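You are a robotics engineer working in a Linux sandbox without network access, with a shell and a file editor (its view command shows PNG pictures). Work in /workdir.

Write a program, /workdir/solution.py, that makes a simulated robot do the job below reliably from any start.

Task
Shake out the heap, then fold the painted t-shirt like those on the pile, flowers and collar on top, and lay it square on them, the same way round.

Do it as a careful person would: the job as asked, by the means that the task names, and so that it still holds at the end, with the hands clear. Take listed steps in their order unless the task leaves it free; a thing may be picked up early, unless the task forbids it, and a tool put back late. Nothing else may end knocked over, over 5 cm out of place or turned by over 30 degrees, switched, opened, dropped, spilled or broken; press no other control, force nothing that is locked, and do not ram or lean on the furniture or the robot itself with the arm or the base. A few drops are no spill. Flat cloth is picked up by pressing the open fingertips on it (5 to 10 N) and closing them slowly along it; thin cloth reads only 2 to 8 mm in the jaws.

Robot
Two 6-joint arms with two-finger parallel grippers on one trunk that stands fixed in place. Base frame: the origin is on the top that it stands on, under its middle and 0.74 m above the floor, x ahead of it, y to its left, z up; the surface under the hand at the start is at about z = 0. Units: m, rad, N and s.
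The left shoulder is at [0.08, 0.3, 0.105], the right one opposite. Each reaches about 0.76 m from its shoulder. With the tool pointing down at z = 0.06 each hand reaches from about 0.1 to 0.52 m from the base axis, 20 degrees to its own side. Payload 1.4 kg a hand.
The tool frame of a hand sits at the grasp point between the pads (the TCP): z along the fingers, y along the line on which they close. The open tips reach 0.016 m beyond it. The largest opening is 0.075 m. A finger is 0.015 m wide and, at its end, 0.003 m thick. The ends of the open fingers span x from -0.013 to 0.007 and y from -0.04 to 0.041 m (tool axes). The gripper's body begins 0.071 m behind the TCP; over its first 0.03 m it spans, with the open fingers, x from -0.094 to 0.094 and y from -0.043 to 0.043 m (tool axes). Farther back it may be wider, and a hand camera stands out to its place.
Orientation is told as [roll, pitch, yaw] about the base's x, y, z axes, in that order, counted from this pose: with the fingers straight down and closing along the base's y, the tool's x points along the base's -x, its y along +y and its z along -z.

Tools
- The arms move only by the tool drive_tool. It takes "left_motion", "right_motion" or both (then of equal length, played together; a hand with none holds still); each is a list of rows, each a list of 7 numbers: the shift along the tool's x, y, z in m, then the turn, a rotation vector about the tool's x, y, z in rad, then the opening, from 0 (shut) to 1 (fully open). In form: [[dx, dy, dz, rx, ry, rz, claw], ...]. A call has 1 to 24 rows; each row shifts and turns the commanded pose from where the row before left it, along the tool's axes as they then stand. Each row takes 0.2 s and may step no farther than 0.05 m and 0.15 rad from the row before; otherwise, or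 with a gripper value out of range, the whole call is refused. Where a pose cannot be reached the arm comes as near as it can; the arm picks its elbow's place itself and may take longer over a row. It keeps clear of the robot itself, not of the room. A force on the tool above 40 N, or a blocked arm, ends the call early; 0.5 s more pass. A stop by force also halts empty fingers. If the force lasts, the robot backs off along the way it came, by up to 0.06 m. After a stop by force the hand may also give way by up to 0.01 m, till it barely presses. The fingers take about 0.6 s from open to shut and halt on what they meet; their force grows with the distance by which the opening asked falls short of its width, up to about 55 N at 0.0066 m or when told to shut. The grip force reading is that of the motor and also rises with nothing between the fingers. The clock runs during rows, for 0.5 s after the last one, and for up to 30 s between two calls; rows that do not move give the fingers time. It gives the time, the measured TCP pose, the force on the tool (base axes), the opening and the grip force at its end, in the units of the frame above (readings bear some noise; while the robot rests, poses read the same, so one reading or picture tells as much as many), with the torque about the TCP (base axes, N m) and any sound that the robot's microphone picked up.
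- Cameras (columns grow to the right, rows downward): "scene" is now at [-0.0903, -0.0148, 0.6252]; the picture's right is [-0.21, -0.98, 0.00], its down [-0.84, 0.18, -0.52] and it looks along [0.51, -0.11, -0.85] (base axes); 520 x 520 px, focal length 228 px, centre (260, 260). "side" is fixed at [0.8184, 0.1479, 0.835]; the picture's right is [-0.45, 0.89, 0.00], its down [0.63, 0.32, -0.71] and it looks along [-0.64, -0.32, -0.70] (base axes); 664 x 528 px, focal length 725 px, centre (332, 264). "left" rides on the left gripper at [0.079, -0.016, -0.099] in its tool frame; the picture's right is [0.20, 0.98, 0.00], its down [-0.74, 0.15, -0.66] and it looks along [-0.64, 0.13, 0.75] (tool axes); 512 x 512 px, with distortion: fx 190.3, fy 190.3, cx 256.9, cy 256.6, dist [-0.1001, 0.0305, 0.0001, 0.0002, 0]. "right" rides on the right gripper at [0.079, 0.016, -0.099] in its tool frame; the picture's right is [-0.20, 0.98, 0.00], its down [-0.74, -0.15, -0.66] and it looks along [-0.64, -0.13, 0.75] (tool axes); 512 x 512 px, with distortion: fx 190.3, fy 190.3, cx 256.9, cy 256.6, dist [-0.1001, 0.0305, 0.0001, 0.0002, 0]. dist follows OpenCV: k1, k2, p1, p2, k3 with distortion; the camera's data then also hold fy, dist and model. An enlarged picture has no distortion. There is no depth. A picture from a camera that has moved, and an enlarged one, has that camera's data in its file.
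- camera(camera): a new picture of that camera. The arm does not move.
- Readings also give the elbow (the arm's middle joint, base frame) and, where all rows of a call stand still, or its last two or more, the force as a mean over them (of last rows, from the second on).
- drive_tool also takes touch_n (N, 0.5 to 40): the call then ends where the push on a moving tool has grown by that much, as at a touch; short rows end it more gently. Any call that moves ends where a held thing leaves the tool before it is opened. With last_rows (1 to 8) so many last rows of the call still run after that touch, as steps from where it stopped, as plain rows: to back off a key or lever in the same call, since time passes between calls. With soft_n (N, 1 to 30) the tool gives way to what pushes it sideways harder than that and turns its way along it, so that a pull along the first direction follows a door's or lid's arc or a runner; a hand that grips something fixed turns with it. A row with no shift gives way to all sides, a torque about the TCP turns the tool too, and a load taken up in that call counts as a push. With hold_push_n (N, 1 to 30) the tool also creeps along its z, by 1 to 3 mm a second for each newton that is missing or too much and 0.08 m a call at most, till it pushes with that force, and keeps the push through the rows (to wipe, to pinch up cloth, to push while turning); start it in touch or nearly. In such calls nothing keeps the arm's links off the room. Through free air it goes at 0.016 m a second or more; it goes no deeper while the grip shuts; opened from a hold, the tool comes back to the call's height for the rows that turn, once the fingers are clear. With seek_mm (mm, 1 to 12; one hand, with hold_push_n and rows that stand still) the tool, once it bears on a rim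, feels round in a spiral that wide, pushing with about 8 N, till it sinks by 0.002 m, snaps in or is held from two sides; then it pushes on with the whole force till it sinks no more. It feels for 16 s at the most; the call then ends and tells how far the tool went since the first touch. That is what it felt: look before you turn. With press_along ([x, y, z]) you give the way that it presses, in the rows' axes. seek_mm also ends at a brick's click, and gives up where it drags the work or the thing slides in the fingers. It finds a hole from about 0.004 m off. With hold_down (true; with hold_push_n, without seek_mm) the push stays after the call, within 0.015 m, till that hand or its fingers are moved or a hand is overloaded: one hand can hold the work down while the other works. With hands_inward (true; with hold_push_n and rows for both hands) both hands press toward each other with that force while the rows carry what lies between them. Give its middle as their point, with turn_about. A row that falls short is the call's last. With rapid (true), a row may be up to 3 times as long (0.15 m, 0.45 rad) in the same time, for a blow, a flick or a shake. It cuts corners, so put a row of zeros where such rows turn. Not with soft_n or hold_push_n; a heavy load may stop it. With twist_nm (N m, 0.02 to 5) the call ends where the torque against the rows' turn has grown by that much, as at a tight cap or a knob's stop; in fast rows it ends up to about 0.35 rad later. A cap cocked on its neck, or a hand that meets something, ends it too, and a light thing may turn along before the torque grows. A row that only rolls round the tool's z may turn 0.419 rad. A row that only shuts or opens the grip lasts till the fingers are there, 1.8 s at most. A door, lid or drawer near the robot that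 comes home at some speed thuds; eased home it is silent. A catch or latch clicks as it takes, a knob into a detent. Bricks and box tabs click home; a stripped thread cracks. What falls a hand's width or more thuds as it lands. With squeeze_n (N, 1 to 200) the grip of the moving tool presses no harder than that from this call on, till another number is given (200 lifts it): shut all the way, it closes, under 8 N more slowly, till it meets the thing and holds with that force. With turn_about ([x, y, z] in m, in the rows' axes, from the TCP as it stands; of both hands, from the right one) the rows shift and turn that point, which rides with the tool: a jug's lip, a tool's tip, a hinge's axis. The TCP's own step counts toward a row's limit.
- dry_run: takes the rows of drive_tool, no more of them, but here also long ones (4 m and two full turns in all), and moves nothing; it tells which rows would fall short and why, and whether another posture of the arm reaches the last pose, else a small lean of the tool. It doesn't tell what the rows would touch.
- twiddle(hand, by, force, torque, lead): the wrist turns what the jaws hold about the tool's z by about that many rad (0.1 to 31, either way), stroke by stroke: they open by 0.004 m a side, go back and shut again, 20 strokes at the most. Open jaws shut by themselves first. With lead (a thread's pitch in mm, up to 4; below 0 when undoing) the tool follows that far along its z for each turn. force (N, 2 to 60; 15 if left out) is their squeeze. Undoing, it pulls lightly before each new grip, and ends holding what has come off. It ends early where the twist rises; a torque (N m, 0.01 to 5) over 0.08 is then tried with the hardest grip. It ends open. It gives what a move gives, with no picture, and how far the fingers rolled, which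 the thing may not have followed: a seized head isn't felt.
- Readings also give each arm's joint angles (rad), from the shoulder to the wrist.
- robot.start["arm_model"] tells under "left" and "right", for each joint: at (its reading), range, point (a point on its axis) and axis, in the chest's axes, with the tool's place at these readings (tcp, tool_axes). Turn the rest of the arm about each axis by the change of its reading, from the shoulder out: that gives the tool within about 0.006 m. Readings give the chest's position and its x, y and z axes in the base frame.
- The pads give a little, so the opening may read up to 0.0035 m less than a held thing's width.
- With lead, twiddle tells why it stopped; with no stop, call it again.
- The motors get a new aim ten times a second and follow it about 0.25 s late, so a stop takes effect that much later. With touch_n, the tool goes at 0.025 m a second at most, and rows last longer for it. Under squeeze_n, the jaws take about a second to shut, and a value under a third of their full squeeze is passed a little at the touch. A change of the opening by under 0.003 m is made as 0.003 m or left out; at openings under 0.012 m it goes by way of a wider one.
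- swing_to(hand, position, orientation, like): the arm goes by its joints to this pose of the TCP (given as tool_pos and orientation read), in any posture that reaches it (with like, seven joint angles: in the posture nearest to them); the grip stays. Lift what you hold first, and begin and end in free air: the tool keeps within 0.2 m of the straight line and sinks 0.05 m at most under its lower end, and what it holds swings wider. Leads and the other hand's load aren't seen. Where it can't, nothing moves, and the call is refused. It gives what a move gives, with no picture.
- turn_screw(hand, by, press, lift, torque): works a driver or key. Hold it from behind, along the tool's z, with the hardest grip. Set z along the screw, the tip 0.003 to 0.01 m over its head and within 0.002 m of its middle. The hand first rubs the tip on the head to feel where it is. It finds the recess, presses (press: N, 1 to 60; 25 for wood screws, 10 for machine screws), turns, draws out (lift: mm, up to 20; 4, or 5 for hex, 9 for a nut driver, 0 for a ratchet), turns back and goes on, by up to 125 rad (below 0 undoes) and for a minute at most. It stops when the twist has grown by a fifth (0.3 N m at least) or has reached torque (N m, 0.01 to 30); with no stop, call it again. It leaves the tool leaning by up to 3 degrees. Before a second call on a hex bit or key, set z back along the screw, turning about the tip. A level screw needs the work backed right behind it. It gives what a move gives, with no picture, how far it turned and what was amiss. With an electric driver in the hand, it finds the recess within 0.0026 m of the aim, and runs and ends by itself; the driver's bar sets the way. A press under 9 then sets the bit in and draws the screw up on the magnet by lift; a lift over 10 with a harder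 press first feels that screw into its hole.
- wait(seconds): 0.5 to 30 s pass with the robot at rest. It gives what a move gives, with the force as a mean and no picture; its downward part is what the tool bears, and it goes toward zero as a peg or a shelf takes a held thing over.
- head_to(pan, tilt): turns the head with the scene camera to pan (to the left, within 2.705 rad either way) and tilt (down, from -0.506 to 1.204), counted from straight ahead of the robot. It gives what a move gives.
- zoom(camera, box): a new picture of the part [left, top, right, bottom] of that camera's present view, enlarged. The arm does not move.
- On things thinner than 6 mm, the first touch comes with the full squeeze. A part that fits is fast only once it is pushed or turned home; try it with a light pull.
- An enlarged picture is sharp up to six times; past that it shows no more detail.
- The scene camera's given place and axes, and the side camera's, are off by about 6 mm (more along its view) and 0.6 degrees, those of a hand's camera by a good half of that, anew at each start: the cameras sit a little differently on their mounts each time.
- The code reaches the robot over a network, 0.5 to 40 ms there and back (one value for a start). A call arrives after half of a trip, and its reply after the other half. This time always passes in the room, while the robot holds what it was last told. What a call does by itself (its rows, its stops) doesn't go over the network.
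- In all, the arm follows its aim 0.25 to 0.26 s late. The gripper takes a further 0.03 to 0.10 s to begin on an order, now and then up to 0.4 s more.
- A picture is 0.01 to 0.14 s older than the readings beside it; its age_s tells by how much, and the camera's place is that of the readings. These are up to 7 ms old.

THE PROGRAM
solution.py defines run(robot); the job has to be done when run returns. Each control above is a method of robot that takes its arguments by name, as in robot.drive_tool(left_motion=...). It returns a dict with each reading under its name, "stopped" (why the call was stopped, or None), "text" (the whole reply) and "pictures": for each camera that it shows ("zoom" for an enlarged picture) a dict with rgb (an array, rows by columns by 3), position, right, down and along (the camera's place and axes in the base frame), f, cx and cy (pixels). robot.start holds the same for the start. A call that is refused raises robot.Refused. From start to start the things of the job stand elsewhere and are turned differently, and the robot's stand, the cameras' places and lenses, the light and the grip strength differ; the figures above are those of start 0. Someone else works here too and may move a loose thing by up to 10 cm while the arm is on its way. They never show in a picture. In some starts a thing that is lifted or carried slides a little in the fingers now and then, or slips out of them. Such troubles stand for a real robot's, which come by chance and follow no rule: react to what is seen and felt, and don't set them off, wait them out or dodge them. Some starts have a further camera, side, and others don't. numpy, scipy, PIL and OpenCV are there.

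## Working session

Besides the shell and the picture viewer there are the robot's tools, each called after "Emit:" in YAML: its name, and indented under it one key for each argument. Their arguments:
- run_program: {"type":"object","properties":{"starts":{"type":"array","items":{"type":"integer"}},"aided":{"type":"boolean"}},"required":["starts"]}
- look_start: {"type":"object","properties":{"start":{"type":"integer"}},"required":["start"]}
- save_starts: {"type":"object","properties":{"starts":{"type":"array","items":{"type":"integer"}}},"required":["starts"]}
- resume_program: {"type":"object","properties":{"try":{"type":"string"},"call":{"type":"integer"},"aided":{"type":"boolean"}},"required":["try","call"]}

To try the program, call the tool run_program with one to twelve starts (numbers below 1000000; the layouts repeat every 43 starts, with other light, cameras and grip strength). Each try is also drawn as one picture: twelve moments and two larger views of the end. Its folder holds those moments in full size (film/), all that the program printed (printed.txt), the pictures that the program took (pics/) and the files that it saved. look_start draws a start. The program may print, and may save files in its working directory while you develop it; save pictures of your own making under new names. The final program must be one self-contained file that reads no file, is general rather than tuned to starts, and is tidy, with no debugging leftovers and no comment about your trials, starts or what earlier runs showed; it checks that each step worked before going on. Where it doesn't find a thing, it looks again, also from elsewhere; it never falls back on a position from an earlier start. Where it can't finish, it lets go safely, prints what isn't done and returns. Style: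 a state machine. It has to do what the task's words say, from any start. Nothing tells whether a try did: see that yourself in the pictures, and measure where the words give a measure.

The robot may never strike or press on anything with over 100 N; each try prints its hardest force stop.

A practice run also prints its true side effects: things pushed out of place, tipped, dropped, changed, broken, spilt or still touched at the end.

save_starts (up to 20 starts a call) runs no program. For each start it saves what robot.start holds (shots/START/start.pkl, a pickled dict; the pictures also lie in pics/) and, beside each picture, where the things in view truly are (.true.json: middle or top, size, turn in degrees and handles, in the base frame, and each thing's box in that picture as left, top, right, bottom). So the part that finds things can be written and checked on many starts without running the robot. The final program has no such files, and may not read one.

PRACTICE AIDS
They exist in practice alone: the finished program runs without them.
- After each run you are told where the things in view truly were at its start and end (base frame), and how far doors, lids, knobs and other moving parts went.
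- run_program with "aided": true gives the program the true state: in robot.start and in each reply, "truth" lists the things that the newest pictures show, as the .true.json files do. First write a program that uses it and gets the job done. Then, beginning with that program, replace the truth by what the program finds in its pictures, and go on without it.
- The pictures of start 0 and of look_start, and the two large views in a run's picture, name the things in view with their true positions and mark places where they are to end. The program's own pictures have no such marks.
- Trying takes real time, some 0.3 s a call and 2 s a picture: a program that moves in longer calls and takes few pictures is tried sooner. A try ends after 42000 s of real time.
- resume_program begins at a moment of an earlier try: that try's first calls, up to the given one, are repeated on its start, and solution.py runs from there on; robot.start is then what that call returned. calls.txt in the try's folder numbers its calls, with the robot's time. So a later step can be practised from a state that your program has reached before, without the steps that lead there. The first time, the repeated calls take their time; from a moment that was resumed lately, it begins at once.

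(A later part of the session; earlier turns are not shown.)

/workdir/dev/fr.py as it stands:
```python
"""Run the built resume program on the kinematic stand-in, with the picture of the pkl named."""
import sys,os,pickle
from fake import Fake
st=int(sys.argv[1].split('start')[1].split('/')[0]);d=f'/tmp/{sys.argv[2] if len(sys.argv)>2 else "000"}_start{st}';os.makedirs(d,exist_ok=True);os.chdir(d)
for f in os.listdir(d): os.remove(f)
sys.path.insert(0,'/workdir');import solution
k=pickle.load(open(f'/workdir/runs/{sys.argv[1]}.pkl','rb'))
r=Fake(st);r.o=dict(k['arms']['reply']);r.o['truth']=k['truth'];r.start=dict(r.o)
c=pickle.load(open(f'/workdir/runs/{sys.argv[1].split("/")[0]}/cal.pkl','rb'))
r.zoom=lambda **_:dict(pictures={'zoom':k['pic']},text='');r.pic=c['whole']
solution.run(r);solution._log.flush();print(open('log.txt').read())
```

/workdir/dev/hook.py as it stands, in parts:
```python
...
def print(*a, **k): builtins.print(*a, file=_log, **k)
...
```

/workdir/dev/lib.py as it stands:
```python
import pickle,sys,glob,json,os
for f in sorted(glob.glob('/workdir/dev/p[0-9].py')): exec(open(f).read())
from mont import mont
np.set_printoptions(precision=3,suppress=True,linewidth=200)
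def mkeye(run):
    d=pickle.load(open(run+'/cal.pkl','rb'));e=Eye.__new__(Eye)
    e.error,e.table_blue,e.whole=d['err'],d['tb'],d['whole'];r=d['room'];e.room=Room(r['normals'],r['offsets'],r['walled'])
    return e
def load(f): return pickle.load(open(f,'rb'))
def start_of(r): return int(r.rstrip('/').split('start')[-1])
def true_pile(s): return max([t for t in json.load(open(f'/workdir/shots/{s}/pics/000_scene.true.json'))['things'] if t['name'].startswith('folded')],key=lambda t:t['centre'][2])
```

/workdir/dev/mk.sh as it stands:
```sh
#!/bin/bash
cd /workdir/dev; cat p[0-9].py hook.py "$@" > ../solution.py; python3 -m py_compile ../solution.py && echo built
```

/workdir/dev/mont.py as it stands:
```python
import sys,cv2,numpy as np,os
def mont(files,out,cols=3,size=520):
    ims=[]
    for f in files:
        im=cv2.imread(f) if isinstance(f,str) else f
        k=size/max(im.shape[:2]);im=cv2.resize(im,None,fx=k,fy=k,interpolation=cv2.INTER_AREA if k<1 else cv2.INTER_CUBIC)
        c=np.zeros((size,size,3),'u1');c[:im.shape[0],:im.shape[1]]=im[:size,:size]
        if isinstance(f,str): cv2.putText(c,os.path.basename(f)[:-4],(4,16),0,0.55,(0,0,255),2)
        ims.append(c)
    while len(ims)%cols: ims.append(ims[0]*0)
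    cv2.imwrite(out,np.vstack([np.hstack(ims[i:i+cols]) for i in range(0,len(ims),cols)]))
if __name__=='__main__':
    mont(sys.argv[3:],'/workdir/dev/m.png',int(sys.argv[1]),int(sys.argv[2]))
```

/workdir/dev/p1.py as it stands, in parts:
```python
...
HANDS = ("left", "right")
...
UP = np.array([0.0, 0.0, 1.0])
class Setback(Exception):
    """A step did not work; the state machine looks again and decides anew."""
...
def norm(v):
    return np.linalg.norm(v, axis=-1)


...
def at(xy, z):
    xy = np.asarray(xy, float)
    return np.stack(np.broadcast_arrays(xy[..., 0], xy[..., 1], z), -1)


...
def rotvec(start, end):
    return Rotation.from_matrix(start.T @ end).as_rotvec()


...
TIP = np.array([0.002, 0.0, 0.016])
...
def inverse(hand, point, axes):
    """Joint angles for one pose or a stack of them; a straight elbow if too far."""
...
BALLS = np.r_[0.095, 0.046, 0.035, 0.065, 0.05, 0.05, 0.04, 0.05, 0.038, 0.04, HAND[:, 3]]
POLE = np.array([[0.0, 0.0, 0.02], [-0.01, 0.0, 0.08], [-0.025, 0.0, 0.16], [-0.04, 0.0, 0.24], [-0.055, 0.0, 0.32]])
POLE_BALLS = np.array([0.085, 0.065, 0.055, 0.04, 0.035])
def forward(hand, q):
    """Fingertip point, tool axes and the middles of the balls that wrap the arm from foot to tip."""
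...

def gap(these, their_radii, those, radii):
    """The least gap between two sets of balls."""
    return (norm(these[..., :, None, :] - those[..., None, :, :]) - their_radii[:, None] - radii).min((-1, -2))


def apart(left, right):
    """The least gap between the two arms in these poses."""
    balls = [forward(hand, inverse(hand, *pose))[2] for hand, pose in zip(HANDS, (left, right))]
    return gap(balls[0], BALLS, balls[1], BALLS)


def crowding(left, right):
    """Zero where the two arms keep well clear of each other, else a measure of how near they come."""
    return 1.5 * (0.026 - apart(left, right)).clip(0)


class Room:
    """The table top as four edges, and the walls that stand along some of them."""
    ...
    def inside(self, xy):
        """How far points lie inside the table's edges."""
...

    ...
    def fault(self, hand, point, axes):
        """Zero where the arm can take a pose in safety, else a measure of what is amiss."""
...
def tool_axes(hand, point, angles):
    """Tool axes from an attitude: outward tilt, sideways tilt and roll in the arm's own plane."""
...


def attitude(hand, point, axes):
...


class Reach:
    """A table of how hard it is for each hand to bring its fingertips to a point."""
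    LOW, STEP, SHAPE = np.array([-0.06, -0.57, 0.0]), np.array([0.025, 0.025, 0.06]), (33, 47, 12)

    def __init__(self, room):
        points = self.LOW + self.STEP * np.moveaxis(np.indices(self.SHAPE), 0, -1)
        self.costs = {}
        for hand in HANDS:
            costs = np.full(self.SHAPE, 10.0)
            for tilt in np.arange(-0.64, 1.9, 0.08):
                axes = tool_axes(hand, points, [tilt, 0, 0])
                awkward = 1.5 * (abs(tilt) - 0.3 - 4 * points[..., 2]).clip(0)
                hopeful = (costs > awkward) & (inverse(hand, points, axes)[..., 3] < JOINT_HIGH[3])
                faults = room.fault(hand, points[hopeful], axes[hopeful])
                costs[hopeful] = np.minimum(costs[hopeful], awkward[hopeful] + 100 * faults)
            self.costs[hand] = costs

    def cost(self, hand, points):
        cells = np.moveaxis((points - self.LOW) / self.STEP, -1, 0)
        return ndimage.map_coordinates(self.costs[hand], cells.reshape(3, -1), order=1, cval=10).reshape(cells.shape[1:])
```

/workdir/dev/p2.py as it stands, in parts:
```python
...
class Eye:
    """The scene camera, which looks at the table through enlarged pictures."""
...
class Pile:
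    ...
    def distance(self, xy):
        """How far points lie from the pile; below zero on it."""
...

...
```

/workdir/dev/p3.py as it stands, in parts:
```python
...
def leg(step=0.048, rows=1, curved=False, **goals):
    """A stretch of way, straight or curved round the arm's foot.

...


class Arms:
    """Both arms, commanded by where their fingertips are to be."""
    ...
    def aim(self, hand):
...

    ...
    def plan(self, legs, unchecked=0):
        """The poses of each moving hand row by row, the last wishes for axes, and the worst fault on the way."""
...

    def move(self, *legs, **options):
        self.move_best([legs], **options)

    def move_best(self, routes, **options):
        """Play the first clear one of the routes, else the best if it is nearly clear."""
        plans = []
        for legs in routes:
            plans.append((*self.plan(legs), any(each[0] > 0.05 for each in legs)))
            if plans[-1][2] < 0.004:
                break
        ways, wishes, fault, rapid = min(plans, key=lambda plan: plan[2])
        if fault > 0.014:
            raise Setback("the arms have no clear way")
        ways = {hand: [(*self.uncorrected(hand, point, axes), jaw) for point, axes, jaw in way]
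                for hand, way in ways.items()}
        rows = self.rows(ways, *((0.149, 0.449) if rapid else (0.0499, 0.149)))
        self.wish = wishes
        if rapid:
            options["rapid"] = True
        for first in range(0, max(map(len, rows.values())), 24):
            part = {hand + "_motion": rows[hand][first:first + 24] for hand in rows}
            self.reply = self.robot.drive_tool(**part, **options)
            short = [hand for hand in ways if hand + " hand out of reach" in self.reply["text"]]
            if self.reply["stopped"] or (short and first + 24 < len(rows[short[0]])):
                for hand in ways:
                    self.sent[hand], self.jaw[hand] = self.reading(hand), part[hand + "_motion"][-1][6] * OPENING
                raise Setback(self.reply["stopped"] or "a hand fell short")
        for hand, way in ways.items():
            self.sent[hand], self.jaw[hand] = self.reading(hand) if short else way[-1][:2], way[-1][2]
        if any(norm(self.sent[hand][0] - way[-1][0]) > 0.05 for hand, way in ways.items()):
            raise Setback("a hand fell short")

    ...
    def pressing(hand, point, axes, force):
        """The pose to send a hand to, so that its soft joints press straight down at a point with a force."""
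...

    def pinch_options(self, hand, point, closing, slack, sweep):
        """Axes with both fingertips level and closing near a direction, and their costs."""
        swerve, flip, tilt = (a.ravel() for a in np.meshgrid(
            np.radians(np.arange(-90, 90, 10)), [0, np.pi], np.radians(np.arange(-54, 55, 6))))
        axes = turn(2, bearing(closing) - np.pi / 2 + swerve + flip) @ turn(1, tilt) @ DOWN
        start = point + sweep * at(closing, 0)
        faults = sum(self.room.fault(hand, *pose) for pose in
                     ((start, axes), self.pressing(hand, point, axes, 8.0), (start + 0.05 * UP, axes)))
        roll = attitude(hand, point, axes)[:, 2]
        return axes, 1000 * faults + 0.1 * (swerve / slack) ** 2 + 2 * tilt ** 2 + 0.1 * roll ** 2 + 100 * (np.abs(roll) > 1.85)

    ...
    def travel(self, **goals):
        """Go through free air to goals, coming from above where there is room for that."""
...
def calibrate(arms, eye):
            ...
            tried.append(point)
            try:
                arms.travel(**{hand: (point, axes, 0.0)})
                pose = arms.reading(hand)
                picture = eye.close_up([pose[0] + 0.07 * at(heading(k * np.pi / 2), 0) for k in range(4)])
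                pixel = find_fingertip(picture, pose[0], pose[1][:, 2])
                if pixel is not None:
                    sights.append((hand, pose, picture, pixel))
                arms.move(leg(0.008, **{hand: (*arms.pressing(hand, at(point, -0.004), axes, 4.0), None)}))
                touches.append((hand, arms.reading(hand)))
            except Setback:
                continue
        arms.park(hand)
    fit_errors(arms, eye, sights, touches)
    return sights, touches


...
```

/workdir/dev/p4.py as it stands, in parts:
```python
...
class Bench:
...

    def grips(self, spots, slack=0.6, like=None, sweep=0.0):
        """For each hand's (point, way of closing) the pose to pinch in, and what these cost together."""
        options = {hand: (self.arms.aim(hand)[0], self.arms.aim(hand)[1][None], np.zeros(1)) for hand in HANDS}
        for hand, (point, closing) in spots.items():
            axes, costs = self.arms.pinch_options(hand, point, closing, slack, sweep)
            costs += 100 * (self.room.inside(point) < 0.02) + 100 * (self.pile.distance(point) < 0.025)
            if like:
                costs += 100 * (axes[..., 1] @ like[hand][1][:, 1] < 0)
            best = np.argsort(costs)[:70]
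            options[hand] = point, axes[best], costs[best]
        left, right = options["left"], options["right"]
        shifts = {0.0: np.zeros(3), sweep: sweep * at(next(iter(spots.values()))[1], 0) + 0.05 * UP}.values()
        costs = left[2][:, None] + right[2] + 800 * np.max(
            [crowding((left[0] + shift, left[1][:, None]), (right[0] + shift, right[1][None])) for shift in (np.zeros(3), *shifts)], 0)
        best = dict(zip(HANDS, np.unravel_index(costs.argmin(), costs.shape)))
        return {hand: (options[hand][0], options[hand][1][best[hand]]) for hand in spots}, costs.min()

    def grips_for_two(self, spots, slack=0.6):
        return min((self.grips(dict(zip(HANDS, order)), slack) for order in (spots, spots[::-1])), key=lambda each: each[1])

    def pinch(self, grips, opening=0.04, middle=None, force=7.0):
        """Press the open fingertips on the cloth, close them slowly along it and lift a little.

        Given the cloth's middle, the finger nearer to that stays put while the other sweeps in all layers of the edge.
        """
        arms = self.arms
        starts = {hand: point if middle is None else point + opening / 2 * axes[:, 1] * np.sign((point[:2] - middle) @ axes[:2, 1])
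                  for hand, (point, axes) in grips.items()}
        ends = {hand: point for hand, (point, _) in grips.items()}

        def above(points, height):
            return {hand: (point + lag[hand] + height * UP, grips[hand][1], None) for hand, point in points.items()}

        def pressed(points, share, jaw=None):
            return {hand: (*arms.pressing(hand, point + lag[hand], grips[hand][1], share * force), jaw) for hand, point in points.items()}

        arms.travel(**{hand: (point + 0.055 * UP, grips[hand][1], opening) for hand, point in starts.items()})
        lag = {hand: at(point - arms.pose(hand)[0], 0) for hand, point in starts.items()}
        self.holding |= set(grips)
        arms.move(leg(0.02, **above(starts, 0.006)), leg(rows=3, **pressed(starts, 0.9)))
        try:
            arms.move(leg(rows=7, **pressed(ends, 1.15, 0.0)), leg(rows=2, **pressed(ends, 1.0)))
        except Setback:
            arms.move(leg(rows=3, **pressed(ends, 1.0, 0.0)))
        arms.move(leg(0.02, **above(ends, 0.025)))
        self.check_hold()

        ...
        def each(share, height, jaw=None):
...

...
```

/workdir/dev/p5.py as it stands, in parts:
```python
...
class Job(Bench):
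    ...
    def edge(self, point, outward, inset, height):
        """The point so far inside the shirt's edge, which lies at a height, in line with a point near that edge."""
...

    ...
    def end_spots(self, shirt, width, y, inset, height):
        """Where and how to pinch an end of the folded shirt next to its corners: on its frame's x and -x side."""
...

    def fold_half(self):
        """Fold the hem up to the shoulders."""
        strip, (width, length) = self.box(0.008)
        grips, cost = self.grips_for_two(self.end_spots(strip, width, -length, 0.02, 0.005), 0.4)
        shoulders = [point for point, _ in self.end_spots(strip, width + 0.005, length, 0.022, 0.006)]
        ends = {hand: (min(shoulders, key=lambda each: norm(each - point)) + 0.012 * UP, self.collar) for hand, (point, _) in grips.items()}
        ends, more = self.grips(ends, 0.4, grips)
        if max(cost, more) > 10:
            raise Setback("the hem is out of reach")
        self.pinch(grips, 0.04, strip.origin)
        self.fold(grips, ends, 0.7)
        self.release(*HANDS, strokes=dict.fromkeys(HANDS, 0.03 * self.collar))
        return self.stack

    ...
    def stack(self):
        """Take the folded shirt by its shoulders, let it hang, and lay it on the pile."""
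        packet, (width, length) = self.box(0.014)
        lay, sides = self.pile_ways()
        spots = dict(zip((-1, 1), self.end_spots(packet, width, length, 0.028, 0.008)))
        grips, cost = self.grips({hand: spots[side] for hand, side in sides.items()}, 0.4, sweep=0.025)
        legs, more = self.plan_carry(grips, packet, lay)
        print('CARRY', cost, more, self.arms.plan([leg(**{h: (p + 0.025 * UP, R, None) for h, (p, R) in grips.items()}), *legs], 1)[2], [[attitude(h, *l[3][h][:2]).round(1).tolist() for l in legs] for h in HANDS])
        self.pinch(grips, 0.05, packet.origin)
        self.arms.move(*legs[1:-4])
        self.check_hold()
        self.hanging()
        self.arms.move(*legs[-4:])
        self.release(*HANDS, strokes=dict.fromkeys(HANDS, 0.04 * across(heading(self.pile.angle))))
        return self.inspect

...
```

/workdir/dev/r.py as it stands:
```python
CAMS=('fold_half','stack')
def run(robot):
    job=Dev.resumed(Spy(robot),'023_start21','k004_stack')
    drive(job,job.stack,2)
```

```bash
cd /workdir/dev; python3 - <<'E'
s=open('p1.py').read()
s=s.replace('''class Reach:''','''def along_jaws(axes, way):
    """The direction in which the jaws open that is nearer to a level way."""
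    return axes[..., 1] * np.sign(axes[..., :2, 1] @ way)[..., None]


class Reach:''')
open('p1.py','w').write(s)
s=open('p3.py').read()
s=s.replace('''        start = point + sweep * at(closing, 0)
        faults = sum(self.room.fault(hand, *pose) for pose in
                     ((start, axes), self.pressing(hand, point, axes, 8.0), (start + 0.05 * UP, axes)))
''','''        starts = point + sweep * along_jaws(axes, closing)
        faults = sum(self.room.fault(hand, *pose) for pose in
                     ((starts, axes), self.pressing(hand, point, axes, 8.0), (starts + 0.055 * UP, axes)))
''')
s=s.replace("        return axes, 1000 * faults +","        return starts, axes, 1000 * faults +")
s=s.replace('"""Axes with both fingertips level and closing near a direction, and their costs."""','"""Poses with level fingertips that close near a direction and start so far along it, and their costs."""')
open('p3.py','w').write(s)
s=open('p4.py').read()
old=s[s.index("    def grips(self"):s.index("    def pinch(self")]
new='''    def grips(self, spots, slack=0.6, like=None, sweep=0.0):
        """For each hand's (point, way of closing) the pose to pinch in, and what these cost together."""
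        options = {hand: (self.arms.aim(hand)[0][None, None], self.arms.aim(hand)[1][None], np.zeros(1)) for hand in HANDS}
        for hand, (point, closing) in spots.items():
            starts, axes, costs = self.arms.pinch_options(hand, point, closing, slack, sweep)
            costs += 100 * (self.room.inside(point) < 0.02) + 100 * (self.pile.distance(point) < 0.025)
            if like:
                costs += 100 * (axes[..., 1] @ like[hand][1][:, 1] < 0)
            best = np.argsort(costs)[:70]
            options[hand] = np.stack(np.broadcast_arrays(point, starts[best] + 0.04 * UP)), axes[best], costs[best]
        left, right = options["left"], options["right"]
        costs = left[2][:, None] + right[2] + 800 * crowding((left[0][:, :, None], left[1][:, None]), (right[0][:, None], right[1])).max(0)
        best = dict(zip(HANDS, np.unravel_index(costs.argmin(), costs.shape)))
        return {hand: (point, options[hand][1][best[hand]]) for hand, (point, _) in spots.items()}, costs.min()

    def grips_for_two(self, spots, slack=0.6, sweep=0.0):
        return min((self.grips(dict(zip(HANDS, order)), slack, sweep=sweep) for order in (spots, spots[::-1])), key=lambda each: each[1])

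'''
s=s.replace(old,new)
s=s.replace("def pinch(self, grips, opening=0.04, middle=None, force=7.0):","def pinch(self, grips, opening=0.04, outward=np.zeros(2), force=7.0):")
s=s.replace("Given the cloth's middle, the finger nearer to that stays put while the other sweeps in all layers of the edge.","Given the way out of the cloth, the inner finger stays put while the other sweeps in all layers of the edge.")
old=s[s.index("        starts = {hand: point if middle is None"):s.index("        ends = {hand: point for hand, (point, _) in grips.items()}")]
s=s.replace(old,"        starts = {hand: point + opening / 2 * along_jaws(axes, outward) for hand, (point, axes) in grips.items()}\n")
open('p4.py','w').write(s)
s=open('p5.py').read()
s=s.replace("self.pinch(grips, 0.04, strip.origin)","self.pinch(grips, 0.04, -self.collar)").replace("self.pinch(grips, 0.05, packet.origin)","self.pinch(grips, 0.05, self.collar)")
s=s.replace("self.end_spots(strip, width, -length, 0.02, 0.005), 0.4)","self.end_spots(strip, width, -length, 0.02, 0.005), 0.4, 0.02)")
open('p5.py','w').write(s)
s=open('p1.py').read()
old=s[s.index("def gap("):s.index("def apart(")]
print(old)
E
./mk.sh e3.py r.py; time python3 fr.py 023_start21/k004_stack | cut -c1-200
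```

```text
def gap(these, their_radii, those, radii):
    """The least gap between two sets of balls."""
    return (norm(these[..., :, None, :] - those[..., None, :, :]) - their_radii[:, None] - radii).min((-1, -2))



built
STATE stack call 166 t 0 wall 3
TRUTH [[0.24, 0.192, 0.03], [0.17, 0.172, 0.005], [0.199, 0.099, 0.005], [0.273, 0.117, 0.005]] [0.177, 0.183, 0.002] 0.26 0.054
LOOK stack  area 0.041 pile [0.623 0.218] 184
KEEP k001_stack 167
BOX [0.244 0.11 ] 32.0 [0.201 0.207]
CARRY 0.8804741784092487 12.241356351785823 0.004415437902632279 [[[0.0, -0.2, -1.5], [-0.0, -0.2, -1.6], [0.2, -0.0, -1.8], [0.5, 0.3, -1.8], [0.5, 0.3, -1.8], [0.6, 0.3, -1.8], [0.9, 0.6, -1.8], [1.
PINCH {'left': (array([0.28 , 0.199]), array([ 0.01, -0.21, -1.51])), 'right': (array([0.14, 0.13]), array([0.21, 0.03, 0.13]))}
  [168 drive_tool wall 0 dt 4.3 t 4.3] L [0.2624, 0.2061, 0.0742] F[-0.7, -0.7, -1.5] w 0.05 R [0.1291, 0.1443, 0.0675] F[-4.1, -0.9, -1.8] w 0.05
  faults [0.048] {'left': array([ 0.24,  0.21, -0.01]), 'right': array([ 0.11,  0.12, -0.02])}
SETBACK the arms have no clear way
STATE recover call 168 t 4.3 wall 5
  [169 drive_tool wall 0 dt 1.7 t 6.0] L [0.2623, 0.2059, 0.1143] F[-0.7, -0.7, -1.5] w 0.03 R [0.1293, 0.1445, 0.1075] F[-4.1, -0.9, -1.8] w 0.03

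real	0m5.973s
user	0m5.629s
sys	0m0.528s
```

```bash
cd /workdir/dev; python3 - <<'E'
s=open('p1.py').read()
s=s.replace('''    return (norm(these[..., :, None, :] - those[..., None, :, :]) - their_radii[:, None] - radii).min((-1, -2))
''','''    squares = (these ** 2).sum(-1)[..., None] + (those ** 2).sum(-1)[..., None, :] - 2 * these @ those.swapaxes(-1, -2)
    return (np.sqrt(np.abs(squares)) - (their_radii[:, None] + radii)).min((-1, -2))
''')
open('p1.py','w').write(s)
s=open('p3.py').read()
old=s[s.index("    def move(self, *legs"):s.index("        ways = {hand: [(*self.uncorrected")]
new='''    def move(self, *legs):
        self.move_best([legs])

    def press(self, *legs):
        """Play legs whose goals lie beyond what the hands touch."""
        self.play(*self.plan(legs)[:2], False)

    def move_best(self, routes):
        """Play the first clear one of the routes, else the best if it is nearly clear."""
        plans = []
        for legs in routes:
            plans.append((*self.plan(legs), any(each[0] > 0.05 for each in legs)))
            if plans[-1][2] < 0.004:
                break
        ways, wishes, fault, rapid = min(plans, key=lambda plan: plan[2])
        if fault > 0.014:
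            raise Setback("the arms have no clear way")
        self.play(ways, wishes, rapid)

    def play(self, ways, wishes, rapid):
'''
s=s.replace(old,new)
s=s.replace('''        if rapid:
            options["rapid"] = True
''','''        options = {"rapid": True} if rapid else {}
''')
s=s.replace("arms.move(leg(0.008, **{hand: (*arms.pressing(","arms.press(leg(0.008, **{hand: (*arms.pressing(")
open('p3.py','w').write(s)
s=open('p4.py').read()
s=s.replace("arms.move(leg(0.02, **above(starts, 0.006))","arms.press(leg(0.02, **above(starts, 0.006))").replace("arms.move(leg(rows=7, **pressed","arms.press(leg(rows=7, **pressed").replace("arms.move(leg(rows=3, **pressed(ends","arms.press(leg(rows=3, **pressed(ends").replace("arms.move(leg(0.02, **above(ends, 0.025)))","arms.press(leg(0.02, **above(ends, 0.025)))")
open('p4.py','w').write(s)
E
./mk.sh e3.py r.py; time python3 fr.py 023_start21/k004_stack | cut -c1-200
```

```text
built
STATE stack call 166 t 0 wall 2
TRUTH [[0.24, 0.192, 0.03], [0.17, 0.172, 0.005], [0.199, 0.099, 0.005], [0.273, 0.117, 0.005]] [0.177, 0.183, 0.002] 0.26 0.054
LOOK stack  area 0.041 pile [0.623 0.218] 184
KEEP k001_stack 167
BOX [0.244 0.11 ] 32.0 [0.201 0.207]
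CARRY 0.8804741784092487 12.241356351785823 0.004415437902632295 [[[0.0, -0.2, -1.5], [-0.0, -0.2, -1.6], [0.2, -0.0, -1.8], [0.5, 0.3, -1.8], [0.5, 0.3, -1.8], [0.6, 0.3, -1.8], [0.9, 0.6, -1.8], [1.
PINCH {'left': (array([0.28 , 0.199]), array([ 0.01, -0.21, -1.51])), 'right': (array([0.14, 0.13]), array([0.21, 0.03, 0.13]))}
  [168 drive_tool wall 0 dt 4.3 t 4.3] L [0.2624, 0.2061, 0.0742] F[-0.7, -0.7, -1.5] w 0.05 R [0.1291, 0.1443, 0.0675] F[-4.1, -0.9, -1.8] w 0.05
  [169 drive_tool wall 0 dt 1.7 t 6.0] L [0.2488, 0.2084, 0.016] F[-0.7, -0.7, -1.5] w 0.05 R [0.122, 0.1291, 0.016] F[-4.1, -0.9, -1.8] w 0.05
  [170 drive_tool wall 0 dt 2.3 t 8.3] L [0.27, 0.1973, 0.016] F[-0.7, -0.7, -1.5] w 0.003 R [0.1445, 0.117, 0.016] F[-4.1, -0.9, -1.8] w 0.003
  [171 drive_tool wall 0 dt 1.1 t 9.4] L [0.2776, 0.1928, 0.0442] F[-0.7, -0.7, -1.5] w 0.003 R [0.1466, 0.1279, 0.0375] F[-4.1, -0.9, -1.8] w 0.003
KEEP k002_cams 
  [174 drive_tool wall 0 dt 5.3 t 14.7] L [0.5381, 0.221, 0.2802] F[-0.7, -0.7, -1.5] w 0.003 R [0.3978, 0.1689, 0.2651] F[-4.1, -0.9, -1.8] w 0.003
  [175 drive_tool wall 0 dt 2.1 t 16.8] L [0.6868, 0.3157, 0.2811] F[-0.7, -0.7, -1.5] w 0.003 R [0.5392, 0.2843, 0.2636] F[-4.1, -0.9, -1.8] w 0.003
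KEEP k003_carry 
  [177 drive_tool wall 0 dt 3.3 t 20.1] L [0.7024, 0.1491, 0.0852] F[-0.7, -0.7, -1.5] w 0.003 R [0.5609, 0.1237, 0.0665] F[-4.1, -0.9, -1.8] w 0.003
KEEP k004_cams 
  [180 drive_tool wall 0 dt 2.1 t 22.2] L [0.7048, 0.1093, 0.144] F[-0.7, -0.7, -1.5] w 0.03 R [0.5642, 0.0839, 0.1266] F[-4.1, -0.9, -1.8] w 0.03
STATE inspect call 180 t 22.2 wall 5
  [181 drive_tool wall 0 dt 2.1 t 24.3] L [0.3617, 0.325, 0.1744] F[-0.7, -0.7, -1.5] w 0.03 R [0.5789, -0.196, 0.1681] F[-4.1, -0.9, -1.8] w 0.03
FINAL {'name': 'painted t-shirt', 'centre': [0.24, 0.097, 0.016], 'corners': [[0.264, 0.221, 0.04], [0.112, 0.135, 0.01], [0.212, -0.033, 0.016], [0.363, 0.074, 0.022]], 'top_z': 0.054, 'own_corners':
  own [array([ 0.383, -0.003,  0.03 ]), array([0.455, 0.012, 0.005]), array([0.431, 0.087, 0.005]), array([0.356, 0.075, 0.005]), array([0.447, 0.002, 0.002])]
KEEP k005_inspect 182

real	0m5.352s
user	0m4.969s
sys	0m0.474s
```

Emit:
resume_program:
  try: "023_start21"
  call: 166
  aided: true

```text
start 21: the program ran to its end; ended at 293 s after 16 calls; force stops 0; side effects: none; picture: runs/026_start21/film.png
truly, at the start (base frame, m): painted t-shirt middle [0.194, 0.111, 0.028], its own corners (two of the hem, then the upper outer ends) [[0.147, 0.065, 0.002], [0.237, 0.048, 0.002], [0.276, 0.061, 0.001], [0.1, 0.112, 0.001]], the middle of its top edge [0.26, 0.188, 0.002], 20% lying open; folded blue t-shirt middle [0.613, 0.212, 0.031], turned -176.0 degrees; folded blue t-shirt middle [0.619, 0.207, 0.01], turned -178.0 degrees
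truly, at the end (base frame, m): painted t-shirt middle [0.636, 0.182, 0.058], its own corners (two of the hem, then the upper outer ends) [[0.671, 0.074, 0.055], [0.595, 0.087, 0.058], [0.591, 0.168, 0.07], [0.667, 0.178, 0.077]], the middle of its top edge [0.618, 0.098, 0.06], 25% lying open; folded blue t-shirt middle [0.618, 0.194, 0.031], turned -177.0 degrees; folded blue t-shirt middle [0.624, 0.19, 0.01], turned -180.0 degrees; teal painted ornament middle [0.522, -0.405, 0.59], turned 180.0 degrees
```

```bash
cd /workdir/dev; R=../runs/026_start21; cut -c1-420 $R/log.txt | grep -v CARRY; python3 mont.py 2 520 $R/k002_cams.jpg $R/k003_carry.jpg $R/k004_cams.jpg $R/k005_inspect.jpg
```

```text
STATE stack call 166 t 0 wall 2
TRUTH [[0.24, 0.192, 0.03], [0.17, 0.172, 0.005], [0.199, 0.099, 0.005], [0.273, 0.117, 0.005]] [0.177, 0.183, 0.002] 0.26 0.054
LOOK stack  area 0.041 pile [0.623 0.218] 184
KEEP k001_stack 167
BOX [0.244 0.11 ] 32.0 [0.201 0.207]
PINCH {'left': (array([0.28 , 0.201]), array([ 0.01, -0.1 , -1.5 ])), 'right': (array([0.14, 0.13]), array([0.21, 0.03, 0.13]))}
  [168 drive_tool wall 4 dt 273.1 t 273.1] L [0.2582, 0.209, 0.0773] F[2.6, -0.6, 2.1] w 0.0496 R [0.1271, 0.1389, 0.0691] F[-1.5, -6.9, -3.0] w 0.0507
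  [169 drive_tool wall 12 dt 1.6 t 274.7] L [0.2557, 0.2068, 0.0233] F[-0.8, 1.5, 6.6] w 0.0496 R [0.1265, 0.1386, 0.0302] F[-0.3, -1.8, 5.6] w 0.0507 !! ["right hand out of reach, approached as far as the arm can: row 5 (row 5: the arm would meet the robot's body; short by 0.011 m and 0.052 rad)"]
  [170 drive_tool wall 15 dt 1.2 t 275.9] L [0.2578, 0.2052, 0.0223] F[-2.2, 3.0, 9.4] w 0.0422 R [0.128, 0.1381, 0.0303] F[-0.6, 0.6, 7.2] w 0.0425 !! ["right hand out of reach, approached as far as the arm can: row 1 (row 1: the arm would meet the robot's body; short by 0.005 m and 0.0 rad)"]
  [171 drive_tool wall 20 dt 1.5 t 277.4] L [0.2698, 0.198, 0.03] F[-1.6, 0.9, 0.6] w 0.0044 R [0.1402, 0.1309, 0.0311] F[-0.5, 2.9, 2.9] w 0.0033
KEEP k002_cams 
  [174 drive_tool wall 60 dt 5.4 t 282.8] L [0.5549, 0.2339, 0.2551] F[2.2, 1.2, 1.4] w 0.0044 R [0.4147, 0.1833, 0.2453] F[-4.5, -3.4, -2.9] w 0.0033
  [175 drive_tool wall 24 dt 2.1 t 284.9] L [0.6813, 0.3089, 0.2537] F[-6.0, -1.8, -2.8] w 0.0044 R [0.5382, 0.279, 0.2346] F[-6.6, -8.8, -1.8] w 0.0033
KEEP k003_carry 
  [177 drive_tool wall 50 dt 3.4 t 288.3] L [0.6957, 0.1574, 0.0714] F[-9.3, 0.6, 1.6] w 0.0044 R [0.5549, 0.1222, 0.0625] F[6.3, 4.4, 0.7] w 0.0033
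KEEP k004_cams 
  [180 drive_tool wall 34 dt 2.3 t 290.6] L [0.6978, 0.1113, 0.107] F[-6.5, 1.1, -2.1] w 0.0303 R [0.5567, 0.077, 0.1046] F[4.2, 2.2, -2.7] w 0.03
STATE inspect call 180 t 290.6 wall 230
  [181 drive_tool wall 7 dt 2.2 t 292.8] L [0.3573, 0.3253, 0.1625] F[2.8, -0.2, 1.6] w 0.0303 R [0.5726, -0.2016, 0.1641] F[-5.7, -0.8, -2.1] w 0.03
FINAL {'name': 'painted t-shirt', 'centre': [0.636, 0.182, 0.058], 'corners': [[0.557, 0.259, 0.055], [0.536, 0.103, 0.045], [0.716, 0.061, 0.03], [0.735, 0.251, 0.057]], 'top_z': 0.086, 'own_corners': [[0.671, 0.074, 0.055], [0.595, 0.087, 0.058], [0.591, 0.168, 0.07], [0.667, 0.178, 0.077]], 'lies_open': 0.25, 'neck': [0.618, 0.098, 0.06]} 
  own [array([-0.038,  0.147,  0.055]), array([0.037, 0.129, 0.058]), array([0.035, 0.048, 0.07 ]), array([-0.041,  0.043,  0.077]), array([0.013, 0.119, 0.06 ])]
KEEP k005_inspect 182
```

View /workdir/dev/m.png

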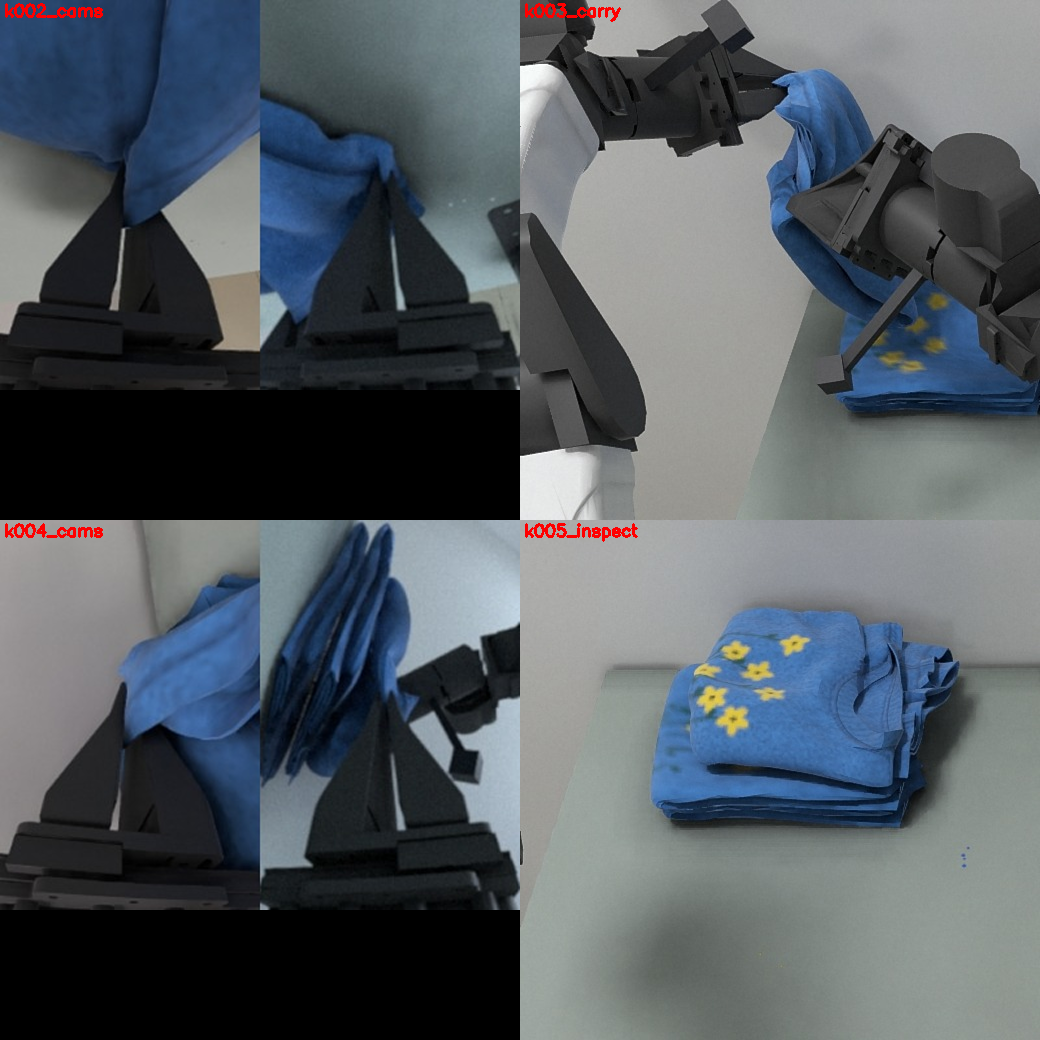

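```bash
cd /workdir/runs; grep -ho "out of reach[^]]*" */log.txt | sed 's/[0-9.]\+/N/g' | sort | uniq -c | sort -rn | cut -c1-260 | head; grep -ho "stopped in[^]]*" */log.txt | sed 's/[0-9.]\+/N/g' | sort | uniq -c | sort -rn | cut -c1-260 | head; python3 - <<'E'
import pickle
d=pickle.load(open('026_start21/k005_inspect.pkl','rb'));print(d['arms']['reply'].keys());print(d['arms']['reply']['text']);print([ {k:v for k,v in t.items() if k!='box'} for t in d['truth']])
E
```

```text
     39 out of reach, approached as far as the arm can: row N (row N: the arm would meet the robot's body; short by N m and N rad)"
     19 out of reach, approached as far as the arm can: row N (row N: the arm would meet the other arm; short by N m and N rad)'
      6 out of reach, approached as far as the arm can: row N (row N: the arm can't take that pose from this posture; short by N m and N rad)"
      5 out of reach, approached as far as the arm can: row N (row N: joint N at its end (N is at the shoulder); short by N m and N rad)'
      1 out of reach, approached as far as the arm can: row N (row N: the arm would meet the robot's body; short by N m and N rad)", 'stopped in row N (left hand): the arm was blocked (hand on something outside); the commanded pose is now the measured one'
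     29 stopped in row N (right hand): the arm was blocked (forearm on something outside); the commanded pose is now the measured one'
      9 stopped in row N (right hand): the arm was blocked; the commanded pose is now the measured one'
      5 stopped in row N (left hand): the held thing left the tool; the commanded pose is now the measured one'
      4 stopped in row N (left hand): the held thing left the tool; the commanded pose is now the measured one
      2 stopped in row N (right hand): the arm was blocked (forearm on something outside); the commanded pose is now the measured one
      1 stopped in row N (right hand): the force on the tool passed its limit at N N (the readings are from after the stop) (hand on the other arm); the commanded pose is now the measured one'
      1 stopped in row N (right hand): the force on the tool passed its limit at N N (the readings are from after the stop) (hand on the other arm); the commanded pose is now the measured one
      1 stopped in row N (right hand): the arm was blocked; the commanded pose is now the measured one
      1 stopped in row N (left hand): the arm was blocked (hand on something outside); the commanded pose is now the measured one'
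dict_keys(['stopped', 'text', 'clock', 'left_tool_pos', 'left_orientation', 'left_wrist_force', 'left_moment', 'left_grip_width', 'left_gripper_force', 'left_joint angles', 'left_elbow', 'right_tool_pos', 'right_orientation', 'right_wrist_force', 'right_moment', 'right_grip_width', 'right_gripper_force', 'right_joint angles', 'right_elbow', "left joints allow a turn about the tool's z of", "right joints allow a turn about the tool's z of", 'chest position', 'chest axes', 'head pan, tilt', 'truth'])
clock: 292.8
left_tool_pos: [0.3573, 0.3253, 0.1625]
left_orientation: [-0.007, -0.29, 0.101]
left_wrist_force: [2.8, -0.2, 1.6]
left_moment: [-0.04, -0.01, 0.0]
left_grip_width: 0.0303
left_gripper_force: 0.2
left_joint angles: [-0.087, 0.01, 0.0, 1.656, 1.187, 1.567, 0.012]
left_elbow: [0.082, 0.302, 0.369]
right_tool_pos: [0.5726, -0.2016, 0.1641]
right_orientation: [-0.113, -0.764, 0.26]
right_wrist_force: [-5.7, -0.8, -2.1]
right_moment: [0.0, -0.05, 0.04]
right_grip_width: 0.03
right_gripper_force: 0.1
right_joint angles: [0.218, 0.454, 0.0, 1.258, 0.66, 1.655, -0.03]
right_elbow: [0.193, -0.27, 0.3421]
left joints allow a turn about the tool's z of: [2.094, -2.094]
right joints allow a turn about the tool's z of: [2.094, -2.094]
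chest position: [0.0, -0.0002, 0.105]
chest axes: [[1.0, 0.0, 0.0], [0.0, 1.0, 0.0], [0.0, 0.0, 1.0]]
head pan, tilt: [-0.002, 0.979]
[{'name': 'painted t-shirt', 'centre': [0.636, 0.182, 0.058], 'corners': [[0.557, 0.259, 0.055], [0.536, 0.103, 0.045], [0.716, 0.061, 0.03], [0.735, 0.251, 0.057]], 'top_z': 0.086, 'own_corners': [[0.671, 0.074, 0.055], [0.595, 0.087, 0.058], [0.591, 0.168, 0.07], [0.667, 0.178, 0.077]], 'lies_open': 0.25, 'neck': [0.618, 0.098, 0.06]}, {'name': 'folded blue t-shirt', 'centre': [0.618, 0.194, 0.031], 'size': [0.189, 0.229, 0.021], 'yaw': -177.0, 'tilt': 0, 'foot_top_z': [0.021, 0.042]}, {'name': 'folded blue t-shirt', 'centre': [0.624, 0.19, 0.01], 'size': [0.189, 0.229, 0.021], 'yaw': -180.0, 'tilt': 0, 'foot_top_z': [0.0, 0.021]}, {'name': 'teal painted ornament', 'centre': [0.522, -0.405, 0.59], 'size': [0.06, 0.06, 0.24], 'yaw': 180.0, 'tilt': 0, 'foot_top_z': [0.47, 0.71]}]
```

```bash
cd /workdir/runs; grep -H "out of reach" 01[2-9]*/log.txt 02*/log.txt | sed 's/approached as far as the arm can: row [0-9]* //; s/F\[[^]]*\]//g; s/drive_tool wall [0-9]* dt [0-9.]* t [0-9.]*//; s/\/log.txt//' | cut -c1-250 | awk 'NR%2==1' | tail -22
```

```text
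013_start2:  [61 ] L [0.0928, 0.0698, 0.0427]  w 0.0398 !! ["left hand out of reach, (row 2: the arm would meet the robot's body; short by 0.004 m and 0.0 rad)"]
013_start2:  [69 ] L [0.0907, 0.0716, 0.0418]  w 0.0398 !! ["left hand out of reach, (row 2: the arm would meet the robot's body; short by 0.005 m and 0.0 rad)"]
013_start2:  [77 ] L [0.0911, 0.072, 0.0424]  w 0.0402 !! ["left hand out of reach, (row 2: the arm would meet the robot's body; short by 0.004 m and 0.0 rad)"]
013_start2:  [85 ] L [0.093, 0.0706, 0.0429]  w 0.0402 !! ["left hand out of reach, (row 2: the arm would meet the robot's body; short by 0.006 m and 0.0 rad)"]
013_start21:  [57 ] L [0.0966, 0.0884, 0.0303]  w 0.04 !! ["left hand out of reach, (row 3: the arm would meet the robot's body; short by 0.007 m and 0.0 rad)"]
013_start7:  [95 ] L [0.0908, -0.1449, 0.0345]  w 0.0399 !! ["left hand out of reach, (row 4: the arm would meet the robot's body; short by 0.009 m and 0.0 rad)"]
013_start7:  [112 ] L [0.0004, -0.0748, 0.2698]  w 0.0032 R [0.1759, -0.481, 0.2664]  w 0.0019 !! ['left hand out of reach, (row 1: the arm would meet the other arm; short by 0.012 m and 0.017 rad)']
013_start7:  [118 ] L [0.0179, -0.1091, 0.0333]  w 0.0342 !! ["left hand out of reach, (row 1: the arm would meet the robot's body; short by 0.006 m and 0.0 rad)"]
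013_start9:  [60 ] L [0.0897, 0.0546, 0.0473]  w 0.0344 !! ["left hand out of reach, (row 1: the arm would meet the robot's body; short by 0.006 m and 0.017 rad)"]
013_start9:  [68 ] L [0.0907, 0.054, 0.0438]  w 0.0342 !! ["left hand out of reach, (row 1: the arm would meet the robot's body; short by 0.005 m and 0.017 rad)"]
013_start9:  [76 ] L [0.0882, 0.055, 0.0413]  w 0.0344 !! ["left hand out of reach, (row 1: the arm would meet the robot's body; short by 0.006 m and 0.017 rad)"]
013_start9:  [84 ] L [0.0892, 0.0547, 0.0281]  w 0.0341 !! ["left hand out of reach, (row 1: the arm would meet the robot's body; short by 0.005 m and 0.017 rad)"]
013_start9:  [92 ] L [0.0879, 0.0545, 0.0459]  w 0.034 !! ["left hand out of reach, (row 1: the arm would meet the robot's body; short by 0.006 m and 0.017 rad)"]
013_start9:  [100 ] L [0.09, 0.0541, 0.0425]  w 0.0342 !! ["left hand out of reach, (row 1: the arm would meet the robot's body; short by 0.006 m and 0.017 rad)"]
015_start9:  [88 ] L [0.5081, -0.0605, 0.0236]  w 0.0044 !! ['left hand out of reach, (row 2: the arm would meet the other arm; short by 0.013 m and 0.017 rad)']
015_start9:  [93 ] L [0.4946, -0.0548, 0.0496]  w 0.0395 !! ['left hand out of reach, (row 8: the arm would meet the other arm; short by 0.005 m and 0.0 rad)']
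015_start9:  [102 ] L [0.1774, -0.1223, 0.1292]  w 0.0063 !! ['left hand out of reach, (row 2: the arm would meet the other arm; short by 0.033 m and 0.0 rad)']
026_start21:  [169 ] L [0.2557, 0.2068, 0.0233]  w 0.0496 R [0.1265, 0.1386, 0.0302]  w 0.0507 !! ["right hand out of reach, (row 5: the arm would meet the robot's body; short by 0.011 m and 0.052 rad)"]
```

```bash
cd /workdir/dev; cat > /tmp/g.py <<'E'
def run(robot):
    eye=Eye(robot);arms=Arms(robot,eye);out=[];h='right'
    p=np.array([0.35,0.55,0.15]);arms.travel(left=(p,tool_axes('left',p,[0.2,0,0]),None))
    def rows(poses):
        last=arms.sent[h];last=(last[0]-last[1]@TIP,last[1]);o=[]
        for p,R in poses:
            p=p-R@TIP;o.append([float(v) for v in (*(last[1].T@(p-last[0])),*rotvec(last[1],R),0.5)]);last=p,R
        return o
    first=True
    for z in (0.0,0.08,0.2):
      for roll in (0,1.3,-1.3):
        for y in (-0.12,-0.06,0.0,0.06,0.12,0.17):
            xs=np.arange(0.27,0.03,-0.01)[:23]
            poses=[(np.array([x,y,z]),tool_axes(h,np.array([x,y,z]),[0.1+2*z,0,roll])) for x in xs]
            t=robot.dry_run(right_motion=rows(poses))['text']
            if first: print(t);first=False
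            out.append((poses,t))
    pickle.dump(out,open('g.pkl','wb'))
E
./mk.sh /tmp/g.py
```

```text
built
```

Emit:
run_program:
  starts: [21]

```text
start 21: the program ran to its end; ended at 4 s after 57 calls; force stops 0; side effects: none; picture: runs/027_start21/film.png
truly, at the start (base frame, m): painted t-shirt middle [0.194, 0.111, 0.028], its own corners (two of the hem, then the upper outer ends) [[0.147, 0.065, 0.002], [0.237, 0.048, 0.002], [0.276, 0.061, 0.001], [0.1, 0.112, 0.001]], the middle of its top edge [0.26, 0.188, 0.002], 20% lying open; folded blue t-shirt middle [0.613, 0.212, 0.031], turned -176.0 degrees; folded blue t-shirt middle [0.619, 0.207, 0.01], turned -178.0 degrees
truly, at the end (base frame, m): painted t-shirt middle [0.194, 0.111, 0.028], its own corners (two of the hem, then the upper outer ends) [[0.147, 0.065, 0.002], [0.237, 0.048, 0.002], [0.276, 0.061, 0.001], [0.1, 0.112, 0.001]], the middle of its top edge [0.26, 0.188, 0.002], 20% lying open; pink painted ornament middle [0.412, -0.405, 0.56], turned -110.0 degrees
```

```bash
cd /workdir/dev; cut -c1-700 ../runs/027_start21/log.txt | head -12; cat > t25.py <<'E'
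from lib import *
import re
out=load('../runs/027_start21/g.pkl')
room=Room(np.array([[1.,0]]),np.array([2.]),np.array([False]))
for poses,t in out:
    m=re.search(r'row (\d+)\W+([^;]*);',t)
    f=np.array([room.fault('right',*p) for p in poses]);mine=poses[np.argmax(f>0.001)][0][0] if (f>0.001).any() else 0
    if m:
        k=int(m.group(1))-1;p,R=poses[k];b=forward('right',inverse('right',p,R))[2]
        g=norm(b[4:,None]-POLE)-BALLS[4:,None]-POLE_BALLS;i=np.unravel_index(g.argmin(),g.shape)
        print(p,attitude('right',p,R).round(1),m.group(2)[14:40],'mine',round(mine,2),'gap',g.min().round(3),i[0]+4,b[i[0]+4])
    else: print(poses[0][0][1:],'free; mine',round(mine,2))
E
python3 t25.py
```

```text
right hand would fall short: row 22, 23 (row 22: the arm would meet the robot's body; short by 0.013 m and 0.07 rad; another posture of the arm reaches the last pose)
[ 0.06 -0.12  0.  ] [0.1 0.  0. ] e arm would meet the robot mine 0.14 gap -0.02 11 [ 0.035 -0.055  0.099]
[ 0.09 -0.06  0.  ] [ 0.1 -0.  -0. ]  (row 19: the arm would me mine 0.1 gap -0.012 17 [ 0.091 -0.049  0.057]
[0.1 0.  0. ] [0.1 0.  0. ] , 23 (row 18: the arm woul mine 0.11 gap -0.013 17 [0.101 0.011 0.057]
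[0.06 0.06 0.  ] [ 0.1 -0.  -0. ] e arm would meet the robot mine 0.09 gap -0.022 17 [0.06  0.071 0.057]
[0.12 0.  ] free; mine 0.09
[0.27 0.17 0.  ] [ 0.1  0.  -0. ]  13, 14, 15, 16, 17, 18, 1 mine 0.27 gap 0.106 4 [ 0.17  -0.053  0.221]
[-0.12  0.  ] free; mine 0
[ 0.06 -0.06  0.  ] [ 0.1 -0.   1.3] e arm would meet the robot mine 0.13 gap -0.018 17 [ 0.076 -0.061  0.056]
[0.1 0.  0. ] [0.1 0.  1.3] , 23 (row 18: the arm woul mine 0.15 gap -0.035 16 [ 0.012 -0.007  0.124]
[0.06 0.  ] free; mine 0.12
[0.12 0.  ] free; mine 0
[0.11 0.17 0.  ] [ 0.1 -0.   1.3] , 22, 23 (row 17: the arm  mine 0 gap 0.082 5 [ 0.121 -0.002  0.302]
[-0.12  0.  ] free; mine 0.11
[ 0.1  -0.06  0.  ] [ 0.1 -0.  -1.3] , 23 (row 18: the arm woul mine 0.16 gap -0.037 12 [ 0.041 -0.015  0.096]
[0.14 0.   0.  ] [ 0.1 -0.  -1.3] , 19, 20, 21, 22, 23 (row  mine 0.17 gap -0.021 11 [0.06  0.008 0.091]
[0.11 0.06 0.  ] [ 0.1 -0.  -1.3] , 22, 23 (row 17: the arm  mine 0.14 gap -0.022 11 [0.03  0.058 0.091]
[0.12 0.  ] free; mine 0.05
[0.16 0.17 0.  ] [ 0.1  0.  -1.3] , 17, 18, 19, 20, 21, 22,  mine 0.06 gap 0.058 5 [0.096 0.008 0.297]
[-0.12  0.08] free; mine 0
[ 0.05 -0.06  0.08] [ 0.3 -0.  -0. ] m would meet the robot's b mine 0.07 gap -0.026 11 [ 0.023 -0.012  0.188]
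[0.07 0.   0.08] [0.3 0.  0. ] : the arm would meet the r mine 0.08 gap -0.012 13 [ 0.045 -0.005  0.174]
[0.06 0.08] free; mine 0.06
[0.12 0.08] free; mine 0.07
[0.27 0.17 0.08] [ 0.3  0.  -0. ] oint 4 at its end (1 is at mine 0.27 gap 0.119 4 [ 0.161 -0.074  0.261]
[-0.12  0.08] free; mine 0
[-0.06  0.08] free; mine 0
[0.   0.08] free; mine 0.13
[0.07 0.06 0.08] [0.3 0.  1.3] : the arm would meet the r mine 0.12 gap -0.027 16 [-0.017  0.024  0.199]
[0.12 0.08] free; mine 0
[0.17 0.08] free; mine 0
[-0.12  0.08] free; mine 0
[ 0.07 -0.06  0.08] [ 0.3 -0.  -1.3] : the arm would meet the r mine 0.11 gap -0.03 12 [ 0.005 -0.038  0.18 ]
[0.09 0.   0.08] [ 0.3 -0.  -1.3]  (row 19: the arm would me mine 0.14 gap -0.043 11 [ 0.009 -0.02   0.168]
[0.1  0.06 0.08] [ 0.3  0.  -1.3] , 23 (row 18: the arm woul mine 0.12 gap -0.022 11 [0.018 0.041 0.168]
[0.12 0.08] free; mine 0
[0.17 0.08] free; mine 0
[-0.12  0.2 ] free; mine 0
[-0.06  0.2 ] free; mine 0
[0.  0.2] free; mine 0
[0.06 0.2 ] free; mine 0
[0.12 0.2 ] free; mine 0
[0.27 0.17 0.2 ] [ 0.5 -0.  -0. ]  7, 8 (row 1: joint 4 at i mine 0.27 gap 0.136 4 [ 0.144 -0.112  0.31 ]
[-0.12  0.2 ] free; mine 0
[-0.06  0.2 ] free; mine 0
[0.  0.2] free; mine 0
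[0.06 0.2 ] free; mine 0.09
[0.12 0.2 ] free; mine 0.05
[0.17 0.2 ] free; mine 0
[-0.12  0.2 ] free; mine 0
[-0.06  0.2 ] free; mine 0
[0.  0.2] free; mine 0.08
[0.07 0.06 0.2 ] [ 0.5 -0.  -1.3] : the arm would meet the r mine 0.1 gap -0.017 11 [-0.01   0.015  0.279]
[0.12 0.2 ] free; mine 0
[0.17 0.2 ] free; mine 0
```

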